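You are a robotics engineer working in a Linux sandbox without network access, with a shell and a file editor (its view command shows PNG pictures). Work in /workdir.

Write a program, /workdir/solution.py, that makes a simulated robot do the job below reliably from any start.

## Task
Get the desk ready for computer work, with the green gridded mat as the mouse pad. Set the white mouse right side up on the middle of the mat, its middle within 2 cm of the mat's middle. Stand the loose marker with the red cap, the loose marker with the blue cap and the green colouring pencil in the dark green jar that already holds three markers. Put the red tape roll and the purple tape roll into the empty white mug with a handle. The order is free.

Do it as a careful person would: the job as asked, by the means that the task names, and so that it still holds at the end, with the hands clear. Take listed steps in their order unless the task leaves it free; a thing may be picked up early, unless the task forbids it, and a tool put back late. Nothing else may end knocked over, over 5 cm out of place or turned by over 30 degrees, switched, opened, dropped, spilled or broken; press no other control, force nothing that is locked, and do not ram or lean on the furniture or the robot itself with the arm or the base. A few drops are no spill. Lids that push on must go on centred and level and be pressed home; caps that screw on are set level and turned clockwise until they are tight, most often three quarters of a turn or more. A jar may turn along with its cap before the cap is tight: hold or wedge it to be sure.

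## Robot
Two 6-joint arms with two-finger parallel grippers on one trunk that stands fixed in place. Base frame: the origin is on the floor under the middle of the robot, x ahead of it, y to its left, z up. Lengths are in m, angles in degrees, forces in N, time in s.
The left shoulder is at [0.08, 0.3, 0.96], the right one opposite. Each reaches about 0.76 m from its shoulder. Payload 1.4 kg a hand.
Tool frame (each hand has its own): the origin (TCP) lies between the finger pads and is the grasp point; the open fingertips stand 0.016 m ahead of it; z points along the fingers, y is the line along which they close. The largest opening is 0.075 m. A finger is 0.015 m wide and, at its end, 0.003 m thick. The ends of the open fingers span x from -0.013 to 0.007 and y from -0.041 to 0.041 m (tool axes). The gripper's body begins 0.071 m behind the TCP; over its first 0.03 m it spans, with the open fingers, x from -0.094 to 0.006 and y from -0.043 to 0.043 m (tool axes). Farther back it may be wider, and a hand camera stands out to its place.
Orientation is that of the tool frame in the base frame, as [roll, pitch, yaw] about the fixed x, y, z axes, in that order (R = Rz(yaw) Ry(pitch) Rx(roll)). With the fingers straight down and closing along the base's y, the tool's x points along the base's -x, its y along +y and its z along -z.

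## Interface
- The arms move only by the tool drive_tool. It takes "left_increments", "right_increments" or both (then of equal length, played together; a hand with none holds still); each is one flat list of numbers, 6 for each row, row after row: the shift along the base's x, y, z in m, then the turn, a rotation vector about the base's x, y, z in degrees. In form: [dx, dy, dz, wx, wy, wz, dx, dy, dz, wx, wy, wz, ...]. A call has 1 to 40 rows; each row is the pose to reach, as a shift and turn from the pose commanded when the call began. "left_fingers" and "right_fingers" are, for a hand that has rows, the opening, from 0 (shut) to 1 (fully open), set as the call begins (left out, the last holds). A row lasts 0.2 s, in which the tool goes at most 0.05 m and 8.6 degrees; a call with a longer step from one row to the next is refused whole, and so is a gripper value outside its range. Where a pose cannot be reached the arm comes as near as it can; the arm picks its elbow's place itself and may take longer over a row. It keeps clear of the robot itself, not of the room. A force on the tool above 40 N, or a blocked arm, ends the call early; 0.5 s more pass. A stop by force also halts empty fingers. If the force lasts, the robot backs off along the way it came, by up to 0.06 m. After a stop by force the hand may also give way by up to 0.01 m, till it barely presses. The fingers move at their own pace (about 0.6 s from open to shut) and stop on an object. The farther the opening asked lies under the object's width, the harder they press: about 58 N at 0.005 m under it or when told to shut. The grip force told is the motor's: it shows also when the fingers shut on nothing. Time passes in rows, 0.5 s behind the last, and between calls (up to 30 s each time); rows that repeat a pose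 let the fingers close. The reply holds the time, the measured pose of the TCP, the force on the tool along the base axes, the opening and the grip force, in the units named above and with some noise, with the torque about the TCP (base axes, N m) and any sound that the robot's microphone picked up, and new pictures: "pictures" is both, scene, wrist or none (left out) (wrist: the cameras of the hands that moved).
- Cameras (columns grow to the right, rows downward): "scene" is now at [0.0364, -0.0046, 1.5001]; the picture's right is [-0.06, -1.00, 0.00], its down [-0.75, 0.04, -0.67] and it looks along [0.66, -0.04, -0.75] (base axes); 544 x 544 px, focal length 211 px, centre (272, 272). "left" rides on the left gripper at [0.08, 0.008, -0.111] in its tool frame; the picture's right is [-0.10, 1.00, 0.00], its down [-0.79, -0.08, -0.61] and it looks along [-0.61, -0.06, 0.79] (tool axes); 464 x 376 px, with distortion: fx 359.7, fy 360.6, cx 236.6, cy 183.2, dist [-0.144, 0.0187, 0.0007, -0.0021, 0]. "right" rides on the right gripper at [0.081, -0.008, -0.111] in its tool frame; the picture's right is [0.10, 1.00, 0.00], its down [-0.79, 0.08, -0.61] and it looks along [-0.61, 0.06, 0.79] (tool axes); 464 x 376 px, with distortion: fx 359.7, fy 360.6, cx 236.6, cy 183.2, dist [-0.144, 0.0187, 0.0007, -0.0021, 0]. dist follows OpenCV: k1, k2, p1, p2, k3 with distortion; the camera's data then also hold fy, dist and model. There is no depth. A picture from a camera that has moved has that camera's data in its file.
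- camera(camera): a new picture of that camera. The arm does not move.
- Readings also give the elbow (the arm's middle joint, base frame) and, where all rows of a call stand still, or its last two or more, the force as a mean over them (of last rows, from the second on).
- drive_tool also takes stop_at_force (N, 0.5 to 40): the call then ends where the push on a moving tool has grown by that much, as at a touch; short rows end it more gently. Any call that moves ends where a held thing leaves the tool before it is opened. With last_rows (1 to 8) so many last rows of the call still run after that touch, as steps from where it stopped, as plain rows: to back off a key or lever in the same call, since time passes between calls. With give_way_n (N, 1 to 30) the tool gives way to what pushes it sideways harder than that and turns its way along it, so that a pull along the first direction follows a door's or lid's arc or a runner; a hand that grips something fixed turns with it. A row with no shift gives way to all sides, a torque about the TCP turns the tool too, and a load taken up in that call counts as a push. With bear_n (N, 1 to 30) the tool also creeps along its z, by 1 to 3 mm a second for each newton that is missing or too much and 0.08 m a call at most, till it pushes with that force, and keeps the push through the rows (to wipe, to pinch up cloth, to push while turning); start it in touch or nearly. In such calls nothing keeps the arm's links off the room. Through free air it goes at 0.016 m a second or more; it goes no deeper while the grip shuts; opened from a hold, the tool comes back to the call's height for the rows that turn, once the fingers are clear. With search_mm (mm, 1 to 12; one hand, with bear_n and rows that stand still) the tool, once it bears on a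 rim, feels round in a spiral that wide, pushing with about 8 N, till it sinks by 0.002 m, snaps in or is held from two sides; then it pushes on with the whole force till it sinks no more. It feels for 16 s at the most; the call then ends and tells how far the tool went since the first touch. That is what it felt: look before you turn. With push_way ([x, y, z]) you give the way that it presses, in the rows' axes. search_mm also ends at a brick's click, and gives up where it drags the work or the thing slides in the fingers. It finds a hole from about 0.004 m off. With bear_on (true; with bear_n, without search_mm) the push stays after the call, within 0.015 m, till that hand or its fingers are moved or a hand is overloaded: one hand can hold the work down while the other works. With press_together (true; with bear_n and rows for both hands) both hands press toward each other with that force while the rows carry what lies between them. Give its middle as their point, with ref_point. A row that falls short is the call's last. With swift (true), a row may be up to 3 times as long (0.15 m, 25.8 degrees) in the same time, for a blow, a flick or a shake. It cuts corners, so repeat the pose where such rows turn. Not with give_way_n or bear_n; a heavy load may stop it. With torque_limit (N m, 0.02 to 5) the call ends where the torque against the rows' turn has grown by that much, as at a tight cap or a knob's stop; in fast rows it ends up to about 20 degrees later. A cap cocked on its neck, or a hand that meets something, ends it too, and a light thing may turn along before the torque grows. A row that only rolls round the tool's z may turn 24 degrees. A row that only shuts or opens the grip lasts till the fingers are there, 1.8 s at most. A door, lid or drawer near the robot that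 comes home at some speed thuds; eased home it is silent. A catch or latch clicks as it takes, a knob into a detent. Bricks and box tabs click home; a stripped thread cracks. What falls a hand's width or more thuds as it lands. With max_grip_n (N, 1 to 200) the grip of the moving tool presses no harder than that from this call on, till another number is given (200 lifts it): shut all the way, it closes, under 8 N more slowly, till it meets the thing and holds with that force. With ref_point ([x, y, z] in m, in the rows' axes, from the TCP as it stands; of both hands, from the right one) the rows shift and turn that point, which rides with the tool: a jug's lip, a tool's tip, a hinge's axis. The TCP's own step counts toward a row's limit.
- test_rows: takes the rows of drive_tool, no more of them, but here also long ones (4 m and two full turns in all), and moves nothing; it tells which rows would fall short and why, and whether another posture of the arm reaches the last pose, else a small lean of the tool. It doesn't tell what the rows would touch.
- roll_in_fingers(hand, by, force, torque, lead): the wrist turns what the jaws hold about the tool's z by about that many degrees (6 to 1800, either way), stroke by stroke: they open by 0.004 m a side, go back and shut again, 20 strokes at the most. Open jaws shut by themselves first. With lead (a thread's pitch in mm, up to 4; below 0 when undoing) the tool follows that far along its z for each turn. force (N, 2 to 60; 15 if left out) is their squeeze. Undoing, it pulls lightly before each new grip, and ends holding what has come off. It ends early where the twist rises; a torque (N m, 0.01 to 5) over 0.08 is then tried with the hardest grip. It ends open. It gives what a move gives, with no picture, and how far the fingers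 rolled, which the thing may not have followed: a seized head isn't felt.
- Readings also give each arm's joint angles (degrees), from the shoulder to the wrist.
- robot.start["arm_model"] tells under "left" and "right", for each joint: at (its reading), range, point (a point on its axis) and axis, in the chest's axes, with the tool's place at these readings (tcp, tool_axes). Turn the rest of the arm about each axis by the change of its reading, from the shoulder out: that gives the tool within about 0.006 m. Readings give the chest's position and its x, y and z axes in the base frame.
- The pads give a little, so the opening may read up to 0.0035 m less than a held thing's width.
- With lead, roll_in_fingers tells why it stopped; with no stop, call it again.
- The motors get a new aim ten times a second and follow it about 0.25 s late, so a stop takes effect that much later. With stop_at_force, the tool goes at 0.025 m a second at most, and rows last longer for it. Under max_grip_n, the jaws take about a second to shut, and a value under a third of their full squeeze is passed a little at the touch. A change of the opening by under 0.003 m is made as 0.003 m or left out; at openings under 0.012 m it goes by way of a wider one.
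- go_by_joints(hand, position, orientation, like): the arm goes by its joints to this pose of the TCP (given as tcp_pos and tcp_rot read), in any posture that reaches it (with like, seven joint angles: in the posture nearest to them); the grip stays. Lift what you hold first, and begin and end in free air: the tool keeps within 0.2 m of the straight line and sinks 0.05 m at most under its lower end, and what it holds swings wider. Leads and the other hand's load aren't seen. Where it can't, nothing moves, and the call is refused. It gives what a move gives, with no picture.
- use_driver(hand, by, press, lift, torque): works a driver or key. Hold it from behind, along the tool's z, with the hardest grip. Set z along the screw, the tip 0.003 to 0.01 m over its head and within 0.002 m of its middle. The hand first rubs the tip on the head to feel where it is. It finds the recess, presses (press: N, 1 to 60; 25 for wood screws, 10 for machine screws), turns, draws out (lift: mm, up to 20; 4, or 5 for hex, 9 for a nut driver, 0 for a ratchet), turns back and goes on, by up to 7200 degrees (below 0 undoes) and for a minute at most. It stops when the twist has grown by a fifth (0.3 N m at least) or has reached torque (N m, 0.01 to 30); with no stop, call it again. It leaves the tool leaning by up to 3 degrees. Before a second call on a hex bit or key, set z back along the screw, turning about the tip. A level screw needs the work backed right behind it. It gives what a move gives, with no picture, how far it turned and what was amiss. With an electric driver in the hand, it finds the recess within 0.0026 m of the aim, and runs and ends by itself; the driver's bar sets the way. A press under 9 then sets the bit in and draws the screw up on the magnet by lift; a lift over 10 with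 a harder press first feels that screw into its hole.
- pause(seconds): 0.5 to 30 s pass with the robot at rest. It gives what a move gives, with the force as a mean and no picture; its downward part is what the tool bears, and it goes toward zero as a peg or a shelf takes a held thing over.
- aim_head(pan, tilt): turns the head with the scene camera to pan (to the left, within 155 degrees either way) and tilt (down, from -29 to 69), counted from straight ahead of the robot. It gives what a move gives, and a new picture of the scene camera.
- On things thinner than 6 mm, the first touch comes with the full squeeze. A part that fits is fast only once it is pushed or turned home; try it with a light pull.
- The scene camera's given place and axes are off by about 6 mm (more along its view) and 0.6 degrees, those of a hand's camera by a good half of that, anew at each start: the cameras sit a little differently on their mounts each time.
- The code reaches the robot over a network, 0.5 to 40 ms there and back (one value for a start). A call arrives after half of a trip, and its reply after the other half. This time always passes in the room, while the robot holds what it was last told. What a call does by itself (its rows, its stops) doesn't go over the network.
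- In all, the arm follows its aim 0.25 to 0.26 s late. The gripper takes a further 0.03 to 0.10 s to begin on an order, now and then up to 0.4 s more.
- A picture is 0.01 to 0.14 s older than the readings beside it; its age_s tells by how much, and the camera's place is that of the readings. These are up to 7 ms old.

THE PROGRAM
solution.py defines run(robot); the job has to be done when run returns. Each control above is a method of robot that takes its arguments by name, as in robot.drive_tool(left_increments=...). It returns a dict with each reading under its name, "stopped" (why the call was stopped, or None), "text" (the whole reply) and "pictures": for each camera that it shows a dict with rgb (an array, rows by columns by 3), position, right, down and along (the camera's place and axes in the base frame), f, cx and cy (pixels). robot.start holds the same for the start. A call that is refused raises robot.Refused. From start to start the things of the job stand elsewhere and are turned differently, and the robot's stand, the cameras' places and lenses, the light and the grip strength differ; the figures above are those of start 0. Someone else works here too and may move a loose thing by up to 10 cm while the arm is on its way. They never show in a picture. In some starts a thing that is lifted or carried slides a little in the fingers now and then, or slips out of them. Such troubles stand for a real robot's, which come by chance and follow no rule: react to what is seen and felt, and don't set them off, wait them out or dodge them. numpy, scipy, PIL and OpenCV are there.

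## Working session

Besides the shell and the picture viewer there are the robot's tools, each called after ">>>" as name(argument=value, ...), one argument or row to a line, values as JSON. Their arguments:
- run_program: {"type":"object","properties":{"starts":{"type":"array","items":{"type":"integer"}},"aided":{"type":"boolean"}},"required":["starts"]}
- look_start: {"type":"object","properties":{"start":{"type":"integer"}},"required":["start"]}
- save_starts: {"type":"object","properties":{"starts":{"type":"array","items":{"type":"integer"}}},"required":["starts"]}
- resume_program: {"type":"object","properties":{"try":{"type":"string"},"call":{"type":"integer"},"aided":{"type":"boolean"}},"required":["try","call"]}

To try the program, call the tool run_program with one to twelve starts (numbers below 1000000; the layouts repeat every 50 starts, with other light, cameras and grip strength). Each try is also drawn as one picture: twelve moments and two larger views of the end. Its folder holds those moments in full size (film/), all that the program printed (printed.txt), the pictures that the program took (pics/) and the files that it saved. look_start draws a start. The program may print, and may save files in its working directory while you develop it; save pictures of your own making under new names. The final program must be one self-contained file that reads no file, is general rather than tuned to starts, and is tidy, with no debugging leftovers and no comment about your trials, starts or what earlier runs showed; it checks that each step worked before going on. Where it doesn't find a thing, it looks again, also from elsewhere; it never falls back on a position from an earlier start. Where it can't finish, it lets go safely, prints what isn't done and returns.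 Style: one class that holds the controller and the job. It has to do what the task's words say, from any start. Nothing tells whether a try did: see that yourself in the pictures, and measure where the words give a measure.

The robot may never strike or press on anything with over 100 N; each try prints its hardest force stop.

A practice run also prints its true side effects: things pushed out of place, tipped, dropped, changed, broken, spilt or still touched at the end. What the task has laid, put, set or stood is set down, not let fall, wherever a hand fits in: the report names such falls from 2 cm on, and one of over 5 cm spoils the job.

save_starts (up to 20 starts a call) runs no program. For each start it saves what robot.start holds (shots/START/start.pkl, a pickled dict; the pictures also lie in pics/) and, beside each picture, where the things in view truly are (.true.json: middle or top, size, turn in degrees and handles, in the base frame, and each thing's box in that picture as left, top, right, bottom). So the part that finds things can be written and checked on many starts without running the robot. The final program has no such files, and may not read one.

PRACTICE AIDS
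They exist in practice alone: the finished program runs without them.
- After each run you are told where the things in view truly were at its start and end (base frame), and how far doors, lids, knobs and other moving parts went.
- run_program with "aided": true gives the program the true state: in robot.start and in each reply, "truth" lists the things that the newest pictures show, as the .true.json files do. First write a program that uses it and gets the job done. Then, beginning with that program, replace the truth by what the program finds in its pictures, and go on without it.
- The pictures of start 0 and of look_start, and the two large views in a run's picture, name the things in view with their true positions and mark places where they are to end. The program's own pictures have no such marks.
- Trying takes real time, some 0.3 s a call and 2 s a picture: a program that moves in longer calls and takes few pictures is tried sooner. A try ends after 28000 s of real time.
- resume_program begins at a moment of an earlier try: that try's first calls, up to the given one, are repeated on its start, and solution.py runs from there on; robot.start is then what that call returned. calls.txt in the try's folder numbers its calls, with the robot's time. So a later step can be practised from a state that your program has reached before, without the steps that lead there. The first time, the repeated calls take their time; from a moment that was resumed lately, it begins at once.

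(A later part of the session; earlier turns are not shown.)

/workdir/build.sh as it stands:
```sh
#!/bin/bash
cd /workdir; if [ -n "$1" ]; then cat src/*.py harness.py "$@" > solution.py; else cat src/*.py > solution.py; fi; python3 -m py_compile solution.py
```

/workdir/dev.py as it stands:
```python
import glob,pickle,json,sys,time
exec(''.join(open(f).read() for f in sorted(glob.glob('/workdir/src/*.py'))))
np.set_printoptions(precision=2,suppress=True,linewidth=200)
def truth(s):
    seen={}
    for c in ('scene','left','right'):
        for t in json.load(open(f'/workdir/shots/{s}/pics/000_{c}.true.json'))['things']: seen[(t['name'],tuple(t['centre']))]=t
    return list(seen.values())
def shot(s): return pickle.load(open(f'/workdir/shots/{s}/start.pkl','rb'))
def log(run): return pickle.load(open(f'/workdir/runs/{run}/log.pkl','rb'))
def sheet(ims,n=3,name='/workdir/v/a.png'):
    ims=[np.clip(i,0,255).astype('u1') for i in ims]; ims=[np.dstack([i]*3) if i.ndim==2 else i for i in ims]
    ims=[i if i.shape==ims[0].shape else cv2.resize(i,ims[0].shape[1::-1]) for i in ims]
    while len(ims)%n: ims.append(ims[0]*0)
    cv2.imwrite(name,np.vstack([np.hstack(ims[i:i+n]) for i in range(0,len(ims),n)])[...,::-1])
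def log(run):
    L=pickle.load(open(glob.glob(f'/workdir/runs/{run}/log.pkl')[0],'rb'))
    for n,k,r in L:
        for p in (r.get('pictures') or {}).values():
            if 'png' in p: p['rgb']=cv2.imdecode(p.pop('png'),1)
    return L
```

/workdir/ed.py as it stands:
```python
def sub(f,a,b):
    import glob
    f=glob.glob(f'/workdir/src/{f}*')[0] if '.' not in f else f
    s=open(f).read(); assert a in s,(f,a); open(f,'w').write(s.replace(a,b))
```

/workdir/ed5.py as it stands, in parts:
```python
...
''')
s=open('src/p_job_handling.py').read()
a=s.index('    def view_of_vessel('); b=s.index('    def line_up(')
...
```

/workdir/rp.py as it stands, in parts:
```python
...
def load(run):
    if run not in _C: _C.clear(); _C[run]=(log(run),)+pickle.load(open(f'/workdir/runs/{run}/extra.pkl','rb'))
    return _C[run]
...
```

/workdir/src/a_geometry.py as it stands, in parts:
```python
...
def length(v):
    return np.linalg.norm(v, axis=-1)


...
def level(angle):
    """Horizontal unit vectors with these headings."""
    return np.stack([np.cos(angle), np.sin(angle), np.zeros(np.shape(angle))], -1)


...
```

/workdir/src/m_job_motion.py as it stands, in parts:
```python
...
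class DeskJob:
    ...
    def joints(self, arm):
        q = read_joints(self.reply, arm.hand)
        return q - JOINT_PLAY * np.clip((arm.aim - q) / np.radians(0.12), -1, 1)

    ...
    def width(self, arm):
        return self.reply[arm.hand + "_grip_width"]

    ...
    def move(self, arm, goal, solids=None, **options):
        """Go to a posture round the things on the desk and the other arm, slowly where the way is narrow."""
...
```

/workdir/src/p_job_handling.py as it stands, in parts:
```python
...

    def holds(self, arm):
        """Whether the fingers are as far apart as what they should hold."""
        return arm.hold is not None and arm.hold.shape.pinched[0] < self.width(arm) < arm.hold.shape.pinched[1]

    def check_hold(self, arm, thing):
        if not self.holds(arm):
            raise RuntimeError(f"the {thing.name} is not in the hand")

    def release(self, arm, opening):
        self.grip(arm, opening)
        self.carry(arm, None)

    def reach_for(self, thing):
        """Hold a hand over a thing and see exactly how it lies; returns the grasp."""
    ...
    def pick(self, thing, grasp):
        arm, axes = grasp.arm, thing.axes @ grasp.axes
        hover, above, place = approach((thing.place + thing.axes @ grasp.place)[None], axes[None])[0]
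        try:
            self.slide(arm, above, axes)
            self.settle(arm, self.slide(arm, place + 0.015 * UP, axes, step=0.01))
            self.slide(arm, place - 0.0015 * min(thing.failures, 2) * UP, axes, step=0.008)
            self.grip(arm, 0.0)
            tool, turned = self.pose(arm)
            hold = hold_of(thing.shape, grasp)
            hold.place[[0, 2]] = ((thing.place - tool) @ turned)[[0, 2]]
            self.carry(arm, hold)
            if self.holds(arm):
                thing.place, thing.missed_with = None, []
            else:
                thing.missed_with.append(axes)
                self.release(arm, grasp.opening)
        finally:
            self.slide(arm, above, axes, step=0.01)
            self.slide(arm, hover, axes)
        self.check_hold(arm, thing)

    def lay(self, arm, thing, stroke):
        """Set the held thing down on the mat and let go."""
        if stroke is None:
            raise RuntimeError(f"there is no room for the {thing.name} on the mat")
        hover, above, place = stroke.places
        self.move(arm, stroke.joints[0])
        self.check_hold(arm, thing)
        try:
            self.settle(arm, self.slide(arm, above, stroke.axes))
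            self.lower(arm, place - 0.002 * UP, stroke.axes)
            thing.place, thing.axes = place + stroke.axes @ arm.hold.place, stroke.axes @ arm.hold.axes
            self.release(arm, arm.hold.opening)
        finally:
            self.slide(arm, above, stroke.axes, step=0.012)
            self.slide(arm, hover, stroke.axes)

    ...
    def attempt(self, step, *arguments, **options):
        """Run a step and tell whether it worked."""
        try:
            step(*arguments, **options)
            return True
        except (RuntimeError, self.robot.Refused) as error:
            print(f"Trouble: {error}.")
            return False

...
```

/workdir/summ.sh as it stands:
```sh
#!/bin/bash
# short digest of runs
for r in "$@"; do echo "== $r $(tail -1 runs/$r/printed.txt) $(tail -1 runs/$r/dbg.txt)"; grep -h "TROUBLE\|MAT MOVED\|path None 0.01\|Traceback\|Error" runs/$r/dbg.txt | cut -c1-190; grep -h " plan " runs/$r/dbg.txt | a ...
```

>>> run_program(
  starts=[23,9,51,53,56],
  aided=true,
)

```text
start 23: the program ran to its end; ended at 524 s after 294 calls; force stops 0; side effects: none; picture: runs/012_start23/film.png
truly, at the start (base frame, m): wireless mouse middle [0.598, 0.226, 0.766], turned -85.0 degrees; craft mat middle [0.53, 0.04, 0.751], turned 90.0 degrees; paint marker middle [0.4, -0.163, 0.756], turned -91.0 degrees; marker jar middle [0.708, 0.058, 0.8], turned -124.0 degrees; paint marker middle [0.449, -0.179, 0.756], turned 99.0 degrees; colouring pencil middle [0.547, -0.189, 0.753], turned -93.0 degrees; washi tape roll middle [0.47, -0.05, 0.759], turned 90.0 degrees; blank mug middle [0.61, -0.131, 0.797], turned 90.0 degrees; washi tape roll middle [0.728, 0.194, 0.757], turned -60.0 degrees; printer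 copy key middle [0.395, -0.355, 0.868], slid to -0.0 (shut 0.0, open 0.002); printer ink door middle [0.37, -0.36, 0.795], turned to 0.0 degrees (shut 0.0, open 70.0); printer test page key middle [0.435, -0.355, 0.868], slid to -0.0 (shut 0.0, open 0.002); keyboard enter key middle [0.487, 0.34, 0.763], slid to -0.0 (shut 0.0, open 0.002); keyboard l key middle [0.487, 0.405, 0.763], slid to -0.0 (shut 0.0, open 0.002); keyboard delete key middle [0.534, 0.335, 0.763], slid to -0.0 (shut 0.0, open 0.002); keyboard p key middle [0.51, 0.386, 0.763], slid to -0.0 (shut 0.0, open 0.002)
truly, at the end (base frame, m): wireless mouse middle [0.53, 0.037, 0.768], turned -93.0 degrees; craft mat middle [0.53, 0.04, 0.751], turned 90.0 degrees; marker jar middle [0.708, 0.058, 0.8], turned -124.0 degrees; colouring pencil middle [0.691, 0.048, 0.833], turned 163.0 degrees; blank mug middle [0.61, -0.132, 0.797], turned 90.0 degrees; washi tape roll middle [0.616, -0.149, 0.778], turned -86.0 degrees; printer copy key middle [0.395, -0.355, 0.868], slid to -0.0 (shut 0.0, open 0.002); printer test page key middle [0.435, -0.355, 0.868], slid to -0.0 (shut 0.0, open 0.002); printer lid middle [0.481, -0.558, 0.875], turned to -0.0 degrees (shut 0.0, open 85.0); printer ink door middle [0.37, -0.36, 0.795], turned to 0.0 degrees (shut 0.0, open 70.0); keyboard space key middle [0.44, 0.505, 0.763], slid to -0.0 (shut 0.0, open 0.002); printer middle [0.522, -0.525, 0.835], turned -90.0 degrees; keyboard b key middle [0.463, 0.503, 0.763], slid to -0.0 (shut 0.0, open 0.002); keyboard v key middle [0.463, 0.529, 0.763], slid to -0.0 (shut 0.0, open 0.002); keyboard n key middle [0.463, 0.476, 0.763], slid to -0.0 (shut 0.0, open 0.002); keyboard c key middle [0.463, 0.556, 0.763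], slid to -0.0 (shut 0.0, open 0.002)
truly, parts that move: printer copy key slides from 0 (shut) to 2 (open) mm: -0 at the start, -0 to -0 on the way, -0 at the end; printer ink door turns from 0 (shut) to 70 (open) degrees: 0 at the start, 0 to 0 on the way, 0 at the end; printer test page key slides from 0 (shut) to 2 (open) mm: -0 at the start, -0 to -0 on the way, -0 at the end; keyboard enter key slides from 0 (shut) to 2 (open) mm: -0 at the start, -0 to -0 on the way, -0 at the end; keyboard l key slides from 0 (shut) to 2 (open) mm: -0 at the start, -0 to -0 on the way, -0 at the end; keyboard delete key slides from 0 (shut) to 2 (open) mm: -0 at the start, -0 to -0 on the way, -0 at the end; keyboard p key slides from 0 (shut) to 2 (open) mm: -0 at the start, -0 to -0 on the way, -0 at the end; printer lid turns from 0 (shut) to 85 (open) degrees: -0 at the start, -0 to -0 on the way, -0 at the end
Trouble: stopped in row 3 (right hand): the held thing left the tool; the commanded pose is now the measured one.
The desk is ready.

start 9: the program ran to its end; ended at 667 s after 307 calls; force stops 0; side effects: none; picture: runs/012_start9/film.png
truly, at the start (base frame, m): wireless mouse middle [0.174, 0.528, 0.766], turned -40.0 degrees; craft mat middle [0.276, 0.332, 0.751], turned 135.0 degrees; paint marker middle [0.264, 0.17, 0.756], turned 129.0 degrees; marker jar middle [0.32, 0.513, 0.8], turned 54.0 degrees; paint marker middle [0.394, 0.145, 0.756], turned 137.0 degrees; colouring pencil middle [0.424, 0.167, 0.753], turned 129.0 degrees; washi tape roll middle [0.297, 0.226, 0.759], turned 135.0 degrees; blank mug middle [0.454, 0.268, 0.797], turned 135.0 degrees; washi tape roll middle [0.264, 0.637, 0.757], turned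 75.0 degrees; keyboard delete key middle [0.07, 0.544, 0.763], slid to -0.0 (shut 0.0, open 0.002); paint marker middle [0.304, 0.514, 0.824], turned 54.0 degrees; keyboard enter key middle [0.033, 0.514, 0.763], slid to -0.0 (shut 0.0, open 0.002); paint marker middle [0.33, 0.526, 0.824], turned 54.0 degrees; paint marker middle [0.327, 0.498, 0.824], turned 54.0 degrees; laptop stand middle [0.096, 0.704, 0.826], turned -45.0 degrees; phone middle [0.095, 0.704, 0.754], turned 49.0 degrees
truly, at the end (base frame, m): wireless mouse middle [0.271, 0.331, 0.768], turned -43.0 degrees; craft mat middle [0.276, 0.332, 0.751], turned 135.0 degrees; paint marker middle [0.325, 0.531, 0.823], turned -98.0 degrees; marker jar middle [0.32, 0.513, 0.8], turned 54.0 degrees; paint marker middle [0.314, 0.501, 0.824], turned -104.0 degrees; blank mug middle [0.454, 0.267, 0.797], turned 135.0 degrees; washi tape roll middle [0.472, 0.253, 0.778], turned -37.0 degrees; keyboard space key middle [-0.117, 0.598, 0.763], slid to -0.0 (shut 0.0, open 0.002); wireless keyboard middle [-0.062, 0.61, 0.755], turned -45.0 degrees; sticky note block middle [-0.021, 0.891, 0.98], turned 57.0 degrees; word block sign middle [-0.308, 1.057, 0.815], turned 37.0 degrees; paint marker middle [-0.086, 0.955, 0.824], turned 45.0 degrees; paint marker middle [-0.106, 0.974, 0.824], turned 45.0 degrees; mint desk organiser middle [-0.021, 0.891, 0.859], turned 45.0 degrees; paint marker middle [-0.16, 1.037, 0.824], turned 45.0 degrees
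truly, parts that move: keyboard delete key slides from 0 (shut) to 2 (open) mm: -0 at the start, -0 to -0 on the way, -0 at the end; keyboard enter key slides from 0 (shut) to 2 (open) mm: -0 at the start, -0 to -0 on the way, -0 at the end; printer ink door turns from 0 (shut) to 70 (open) degrees: 0 at the start, 0 to 0 on the way, 0 at the end; printer copy key slides from 0 (shut) to 2 (open) mm: -0 at the start, -0 to -0 on the way, -0 at the end; printer test page key slides from 0 (shut) to 2 (open) mm: -0 at the start, -0 to -0 on the way, -0 at the end; keyboard space key slides from 0 (shut) to 2 (open) mm: -0 at the start, -0 to -0 on the way, -0 at the end; printer lid turns from 0 (shut) to 85 (open) degrees: -0 at the start, -0 to -0 on the way, -0 at the end; keyboard z key slides from 0 (shut) to 2 (open) mm: -0 at the start, -0 to -0 on the way, -0 at the end
The desk is ready.

start 51: the program ran to its end; ended at 469 s after 270 calls; force stops 0; side effects: none; picture: runs/012_start51/film.png
truly, at the start (base frame, m): wireless mouse middle [0.529, 0.225, 0.766], turned -85.0 degrees; craft mat middle [0.519, 0.05, 0.751], turned -180.0 degrees; paint marker middle [0.432, -0.129, 0.756], turned -102.0 degrees; marker jar middle [0.705, 0.113, 0.8], turned -124.0 degrees; paint marker middle [0.48, -0.18, 0.756], turned 90.0 degrees; colouring pencil middle [0.53, -0.179, 0.753], turned 90.0 degrees; washi tape roll middle [0.609, -0.01, 0.759], turned 180.0 degrees; blank mug middle [0.61, -0.131, 0.797], turned 90.0 degrees; washi tape roll middle [0.634, 0.235, 0.757], turned 169.0 degrees; printer copy key middle [0.395, -0.355, 0.868], slid to -0.0 (shut 0.0, open 0.002); printer ink door middle [0.37, -0.36, 0.795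], turned to 0.0 degrees (shut 0.0, open 70.0); printer test page key middle [0.435, -0.355, 0.868], slid to -0.0 (shut 0.0, open 0.002); keyboard enter key middle [0.487, 0.34, 0.763], slid to -0.0 (shut 0.0, open 0.002); keyboard l key middle [0.487, 0.405, 0.763], slid to -0.0 (shut 0.0, open 0.002); keyboard delete key middle [0.534, 0.335, 0.763], slid to -0.0 (shut 0.0, open 0.002); keyboard p key middle [0.51, 0.386, 0.763], slid to -0.0 (shut 0.0, open 0.002)
truly, at the end (base frame, m): wireless mouse middle [0.517, 0.05, 0.768], turned -89.0 degrees; craft mat middle [0.519, 0.05, 0.751], turned -180.0 degrees; marker jar middle [0.705, 0.113, 0.8], turned -124.0 degrees; paint marker middle [0.709, 0.12, 0.823], turned 34.0 degrees; colouring pencil middle [0.687, 0.104, 0.833], turned 34.0 degrees; blank mug middle [0.612, -0.132, 0.797], turned 89.0 degrees; washi tape roll middle [0.621, -0.155, 0.778], turned 85.0 degrees; printer copy key middle [0.395, -0.355, 0.868], slid to -0.0 (shut 0.0, open 0.002); printer test page key middle [0.435, -0.355, 0.868], slid to -0.0 (shut 0.0, open 0.002); printer ink door middle [0.37, -0.36, 0.795], turned to 0.0 degrees (shut 0.0, open 70.0); printer lid middle [0.481, -0.558, 0.875], turned to -0.0 degrees (shut 0.0, open 85.0); printer middle [0.522, -0.525, 0.835], turned -90.0 degrees; keyboard space key middle [0.44, 0.505, 0.763], slid to -0.0 (shut 0.0, open 0.002); keyboard v key middle [0.463, 0.529, 0.763], slid to -0.0 (shut 0.0, open 0.002); keyboard b key middle [0.463, 0.503, 0.763], slid to -0.0 (shut 0.0, open 0.002); keyboard c key middle [0.463, 0.556, 0.763], slid to -0.0 (shut 0.0, open 0.002)
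truly, parts that move: printer copy key slides from 0 (shut) to 2 (open) mm: -0 at the start, -0 to -0 on the way, -0 at the end; printer ink door turns from 0 (shut) to 70 (open) degrees: 0 at the start, 0 to 0 on the way, 0 at the end; printer test page key slides from 0 (shut) to 2 (open) mm: -0 at the start, -0 to -0 on the way, -0 at the end; keyboard enter key slides from 0 (shut) to 2 (open) mm: -0 at the start, -0 to -0 on the way, -0 at the end; keyboard l key slides from 0 (shut) to 2 (open) mm: -0 at the start, -0 to -0 on the way, -0 at the end; keyboard delete key slides from 0 (shut) to 2 (open) mm: -0 at the start, -0 to -0 on the way, -0 at the end; keyboard p key slides from 0 (shut) to 2 (open) mm: -0 at the start, -0 to -0 on the way, -0 at the end; printer lid turns from 0 (shut) to 85 (open) degrees: -0 at the start, -0 to -0 on the way, -0 at the end
The desk is ready.

start 53: the program ran to its end; ended at 417 s after 233 calls; force stops 0; side effects: none; picture: runs/012_start53/film.png
truly, at the start (base frame, m): wireless mouse middle [0.412, 0.202, 0.766], turned -85.0 degrees; craft mat middle [0.413, 0.048, 0.751], turned -6.0 degrees; paint marker middle [0.31, -0.153, 0.756], turned -111.0 degrees; marker jar middle [0.626, 0.088, 0.8], turned -55.0 degrees; paint marker middle [0.38, -0.18, 0.756], turned 90.0 degrees; colouring pencil middle [0.43, -0.179, 0.753], turned 90.0 degrees; washi tape roll middle [0.33, 0.117, 0.759], turned -6.0 degrees; blank mug middle [0.51, -0.131, 0.797], turned 90.0 degrees; washi tape roll middle [0.521, 0.198, 0.757], turned 152.0 degrees; printer test page key middle [0.336, -0.355, 0.868], slid to -0.0 (shut 0.0, open 0.002); printer copy key middle [0.296, -0.355, 0.868],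 slid to -0.0 (shut 0.0, open 0.002); keyboard enter key middle [0.387, 0.34, 0.763], slid to -0.0 (shut 0.0, open 0.002); keyboard delete key middle [0.434, 0.335, 0.763], slid to -0.0 (shut 0.0, open 0.002); keyboard p key middle [0.411, 0.387, 0.763], slid to -0.0 (shut 0.0, open 0.002); keyboard zero key middle [0.434, 0.395, 0.763], slid to -0.0 (shut 0.0, open 0.002); keyboard l key middle [0.387, 0.405, 0.763], slid to -0.0 (shut 0.0, open 0.002)
truly, at the end (base frame, m): wireless mouse middle [0.412, 0.048, 0.768], turned -91.0 degrees; craft mat middle [0.413, 0.048, 0.751], turned -6.0 degrees; paint marker middle [0.642, 0.094, 0.822], turned -149.0 degrees; marker jar middle [0.626, 0.088, 0.8], turned -56.0 degrees; paint marker middle [0.62, 0.07, 0.824], turned -30.0 degrees; colouring pencil middle [0.606, 0.082, 0.833], turned 36.0 degrees; blank mug middle [0.51, -0.132, 0.797], turned 91.0 degrees; washi tape roll middle [0.509, -0.147, 0.778], turned 66.0 degrees; printer copy key middle [0.296, -0.355, 0.868], slid to -0.0 (shut 0.0, open 0.002); printer lid middle [0.382, -0.558, 0.875], turned to -0.0 degrees (shut 0.0, open 85.0); printer test page key middle [0.336, -0.355, 0.868], slid to -0.0 (shut 0.0, open 0.002); printer middle [0.422, -0.525, 0.835], turned -90.0 degrees; keyboard space key middle [0.34, 0.505, 0.763], slid to -0.0 (shut 0.0, open 0.002); keyboard v key middle [0.364, 0.53, 0.763], slid to -0.0 (shut 0.0, open 0.002); keyboard b key middle [0.364, 0.503, 0.763], slid to -0.0 (shut 0.0, open 0.002); keyboard c key middle [0.363, 0.556, 0.763], slid to -0.0 (shut 0.0, open 0.002)
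truly, parts that move: printer test page key slides from 0 (shut) to 2 (open) mm: -0 at the start, -0 to -0 on the way, -0 at the end; printer copy key slides from 0 (shut) to 2 (open) mm: -0 at the start, -0 to -0 on the way, -0 at the end; keyboard enter key slides from 0 (shut) to 2 (open) mm: -0 at the start, -0 to -0 on the way, -0 at the end; keyboard delete key slides from 0 (shut) to 2 (open) mm: -0 at the start, -0 to -0 on the way, -0 at the end; keyboard p key slides from 0 (shut) to 2 (open) mm: -0 at the start, -0 to -0 on the way, -0 at the end; keyboard zero key slides from 0 (shut) to 2 (open) mm: -0 at the start, -0 to -0 on the way, -0 at the end; keyboard l key slides from 0 (shut) to 2 (open) mm: -0 at the start, -0 to -0 on the way, -0 at the end; printer ink door turns from 0 (shut) to 70 (open) degrees: 0 at the start, 0 to 0 on the way, 0 at the end
Trouble: the red tape roll is not where it was seen.
The desk is ready.

start 56: the program ran to its end; ended at 462 s after 260 calls; force stops 0; side effects: none; picture: runs/012_start56/film.png
truly, at the start (base frame, m): wireless mouse middle [0.411, 0.286, 0.766], turned -85.0 degrees; craft mat middle [0.48, 0.09, 0.751], turned 90.0 degrees; paint marker middle [0.369, -0.049, 0.756], turned -85.0 degrees; marker jar middle [0.651, 0.141, 0.8], turned 165.0 degrees; paint marker middle [0.441, -0.148, 0.756], turned -97.0 degrees; colouring pencil middle [0.48, -0.129, 0.753], turned 90.0 degrees; washi tape roll middle [0.42, 0.0, 0.759], turned 90.0 degrees; blank mug middle [0.56, -0.081, 0.797], turned 90.0 degrees; washi tape roll middle [0.546, 0.259, 0.757], turned 114.0 degrees; printer test page key middle [0.385, -0.305, 0.868], slid to -0.0 (shut 0.0, open 0.002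); printer copy key middle [0.345, -0.305, 0.868], slid to -0.0 (shut 0.0, open 0.002); printer ink door middle [0.32, -0.31, 0.795], turned to 0.0 degrees (shut 0.0, open 70.0); keyboard enter key middle [0.437, 0.39, 0.763], slid to -0.0 (shut 0.0, open 0.002); keyboard delete key middle [0.484, 0.385, 0.763], slid to -0.0 (shut 0.0, open 0.002); keyboard p key middle [0.46, 0.436, 0.763], slid to -0.0 (shut 0.0, open 0.002); keyboard l key middle [0.437, 0.455, 0.763], slid to -0.0 (shut 0.0, open 0.002)
truly, at the end (base frame, m): wireless mouse middle [0.482, 0.091, 0.768], turned -91.0 degrees; craft mat middle [0.48, 0.09, 0.751], turned 90.0 degrees; paint marker middle [0.664, 0.15, 0.821], turned -115.0 degrees; marker jar middle [0.652, 0.141, 0.8], turned 165.0 degrees; paint marker middle [0.663, 0.135, 0.819], turned -157.0 degrees; colouring pencil middle [0.632, 0.141, 0.833], turned 6.0 degrees; blank mug middle [0.56, -0.081, 0.797], turned 92.0 degrees; printer lid middle [0.431, -0.508, 0.875], turned to -0.0 degrees (shut 0.0, open 85.0); printer copy key middle [0.345, -0.305, 0.868], slid to -0.0 (shut 0.0, open 0.002); printer test page key middle [0.385, -0.305, 0.868], slid to -0.0 (shut 0.0, open 0.002); printer middle [0.472, -0.475, 0.835], turned -90.0 degrees; printer ink door middle [0.32, -0.31, 0.795], turned to 0.0 degrees (shut 0.0, open 70.0); keyboard space key middle [0.39, 0.555, 0.763], slid to -0.0 (shut 0.0, open 0.002); keyboard v key middle [0.413, 0.579, 0.763], slid to -0.0 (shut 0.0, open 0.002); keyboard c key middle [0.413, 0.606, 0.763], slid to -0.0 (shut 0.0, open 0.002); keyboard b key middle [0.413, 0.553, 0.763], slid to -0.0 (shut 0.0, open 0.002)
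truly, parts that move: printer test page key slides from 0 (shut) to 2 (open) mm: -0 at the start, -0 to -0 on the way, -0 at the end; printer copy key slides from 0 (shut) to 2 (open) mm: -0 at the start, -0 to -0 on the way, -0 at the end; printer ink door turns from 0 (shut) to 70 (open) degrees: 0 at the start, 0 to 0 on the way, 0 at the end; keyboard enter key slides from 0 (shut) to 2 (open) mm: -0 at the start, -0 to -0 on the way, -0 at the end; keyboard delete key slides from 0 (shut) to 2 (open) mm: -0 at the start, -0 to -0 on the way, -0 at the end; keyboard p key slides from 0 (shut) to 2 (open) mm: -0 at the start, -0 to -0 on the way, -0 at the end; keyboard l key slides from 0 (shut) to 2 (open) mm: -0 at the start, -0 to -0 on the way, -0 at the end; printer lid turns from 0 (shut) to 85 (open) degrees: -0 at the start, -0 to -0 on the way, -0 at the end
The desk is ready.
```

```bash
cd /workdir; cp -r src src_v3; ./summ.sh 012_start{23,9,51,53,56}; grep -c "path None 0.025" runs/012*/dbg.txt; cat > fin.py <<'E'
# last seen true places (aided runs), relative to vessel
from dev import *
for run in sys.argv[1:]:
    L=pickle.load(open(f'runs/{run}/log.pkl','rb')); last={}; 
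    for i,(n,k,o) in enumerate(L):
        T=o.get('truth') or []
        if not o.get('pictures'): continue
        for nm in ('blank mug','marker jar','washi tape roll','paint marker','colouring pencil'):
            U=[t for t in T if t['name']==nm]
            if nm=='blank mug' and U: mug=np.array(U[0]['centre'])-level(np.radians(U[0]['yaw']))*.0185
            if nm=='marker jar' and U: jar=np.array(U[0]['centre'])
            if nm=='washi tape roll':
                U=[t for t in U if length((t['centre']-mug)[:2])<.04]
                if len(U)>=len(last.get(nm,[])): last[nm]=U
            if nm in('paint marker','colouring pencil'):
                U=[t for t in U if length((t['centre']-jar)[:2])<.05]
                if len(U)>=len(last.get(nm,[])): last[nm]=U
    print(run,{k[-6:]:[round(t['centre'][2],3) for t in v] for k,v in last.items()})
E
python3 fin.py 012_start{23,9,51,53,56} 011_start{76,22,25,32}
```

```text
== 012_start23 The desk is ready. [294] end t= 524.4
[182] TROUBLE stopped in row 3 (right hand): the held thing left the tool; the commanded pose is now the measured one ['put_away', 'pick', 'slide', 'travel', 'drive']
tap:r10.7 tap:l>r9.8 tap:r2.2 red:r0.2 blu:r0.0 blu:r0.0 gre:r>r4.9 gre:r0.0 whi:l1.1 
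0 1 5 3 9 left
0.67 4.05 1.31 4.95 3.98 within
== 012_start9 The desk is ready. [307] end t= 666.5
tap:l6.3 tap:l5.0 tap:l6.3 red:l0.8 blu:r>l10.6 blu:l>l7.6 blu:l2.4 gre:l>l28.2 gre:l>l28.2 gre:l>l31.6 gre:l25.1 whi:l7.9 
1 -1 6 7 -1 left
1.17 1.20 2.27 3.21 6.39 within
== 012_start51 The desk is ready. [270] end t= 469.3
tap:r8.5 tap:l>r4.6 tap:r1.5 red:r0.0 blu:r0.0 gre:r0.1 whi:l0.6 
-6 3 15 1 7 left
0.98 4.87 1.73 5.69 5.14 within
== 012_start53 The desk is ready. [233] end t= 416.7
[57] TROUBLE the red tape roll is not where it was seen ['put_away', 'reach_for', 'measure']
tap:r6.3 tap:r6.3 tap:r5.2 red:r0.0 blu:r0.0 gre:r0.0 whi:l0.0 
1 1 17 3 8 left
1.27 3.32 0.70 5.38 4.49 within
== 012_start56 The desk is ready. [260] end t= 461.8
tap:r6.3 tap:l>r4.0 tap:r1.0 red:r0.0 blu:r0.9 gre:r0.0 whi:l0.4 
6 0 2 17 94 8 left
3.04 2.51 1.42 1.32 2.55 within
runs/012_start23/dbg.txt:0
runs/012_start51/dbg.txt:0
runs/012_start53/dbg.txt:0
runs/012_start56/dbg.txt:0
runs/012_start9/dbg.txt:0
012_start23 {'e roll': [0.763, 0.778], 'marker': [0.824, 0.824, 0.824, 0.824, 0.824], 'pencil': [0.833]}
012_start9 {'e roll': [0.763, 0.778], 'marker': [0.823, 0.824, 0.824, 0.824, 0.824], 'pencil': [0.833]}
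012_start51 {'e roll': [0.763, 0.778], 'marker': [0.823, 0.823, 0.823, 0.824, 0.824], 'pencil': [0.833]}
012_start53 {'e roll': [0.763, 0.778], 'marker': [0.822, 0.824, 0.824, 0.823, 0.824], 'pencil': [0.833]}
012_start56 {'e roll': [0.763, 0.778], 'marker': [0.821, 0.819, 0.818, 0.821, 0.824], 'pencil': [0.833]}
011_start76 {'e roll': [0.763, 0.776], 'marker': [0.824, 0.824, 0.824, 0.824, 0.824], 'pencil': [0.833]}
011_start22 {'e roll': [0.763, 0.778], 'marker': [0.818, 0.824, 0.824, 0.824, 0.824], 'pencil': [0.833]}
011_start25 {'e roll': [0.763, 0.778], 'marker': [0.824, 0.824, 0.824, 0.822, 0.824], 'pencil': [0.833]}
011_start32 {'e roll': [0.763, 0.779], 'marker': [0.824, 0.824, 0.824, 0.824, 0.824], 'pencil': [0.833]}
```

```bash
cd /workdir && python3 - <<'E'
from dev import *
for run,i in (('012_start23',182),('011_start22',176)):
    L=pickle.load(open(f'runs/{run}/log.pkl','rb')); print([(L[k][2].get('right_grip_width'),L[k][2].get('right_tcp_pos')[2]) for k in range(i-2,i+3)])
E
cat > ed6.py <<'E'
from ed import sub
s=open('src/p_job_handling.py').read()
a=s.index('    def holds('); b=s.index('    def release(')
s=s[:a]+'''    def holds(self, arm):
        """Whether the fingers, shut on a thing, still have something between them."""
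        return arm.hold is not None and self.width(arm) > 0.002

    def holds_well(self, arm):
        """Whether the fingers are as far apart as what they should hold."""
        return self.holds(arm) and arm.hold.shape.pinched[0] < self.width(arm) < arm.hold.shape.pinched[1]

    def check_hold(self, arm, thing):
        if not self.holds_well(arm):
            raise RuntimeError(f"the {thing.name} is not properly in the hand")

'''+s[b:]
open('src/p_job_handling.py','w').write(s)
sub('p_','''            if self.holds(arm):
                thing.place, thing.missed_with''','''            if self.holds_well(arm):
                thing.place, thing.missed_with''')
sub('p_','''        self.move(arm, stroke.joints[0])
        self.check_hold(arm, thing)
        try:''','''        self.move(arm, stroke.joints[0])
        if not self.holds(arm):
            raise RuntimeError(f"the {thing.name} has slipped out of the hand")
        try:''')
sub('p_','except (RuntimeError, self.robot.Refused) as error','except (RuntimeError, ValueError, self.robot.Refused) as error')
E
python3 ed6.py; ./build.sh empty.py
```

```text
[(0.0123, 0.767), (0.0122, 0.7895), (0.0, 0.8262), (0.025, 0.8257), (0.025, 1.021)]
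[(0.0126, 0.7682), (0.0123, 0.7927), (0.0, 0.8293), (0.0251, 0.8288), (0.0251, 1.0214)]
```

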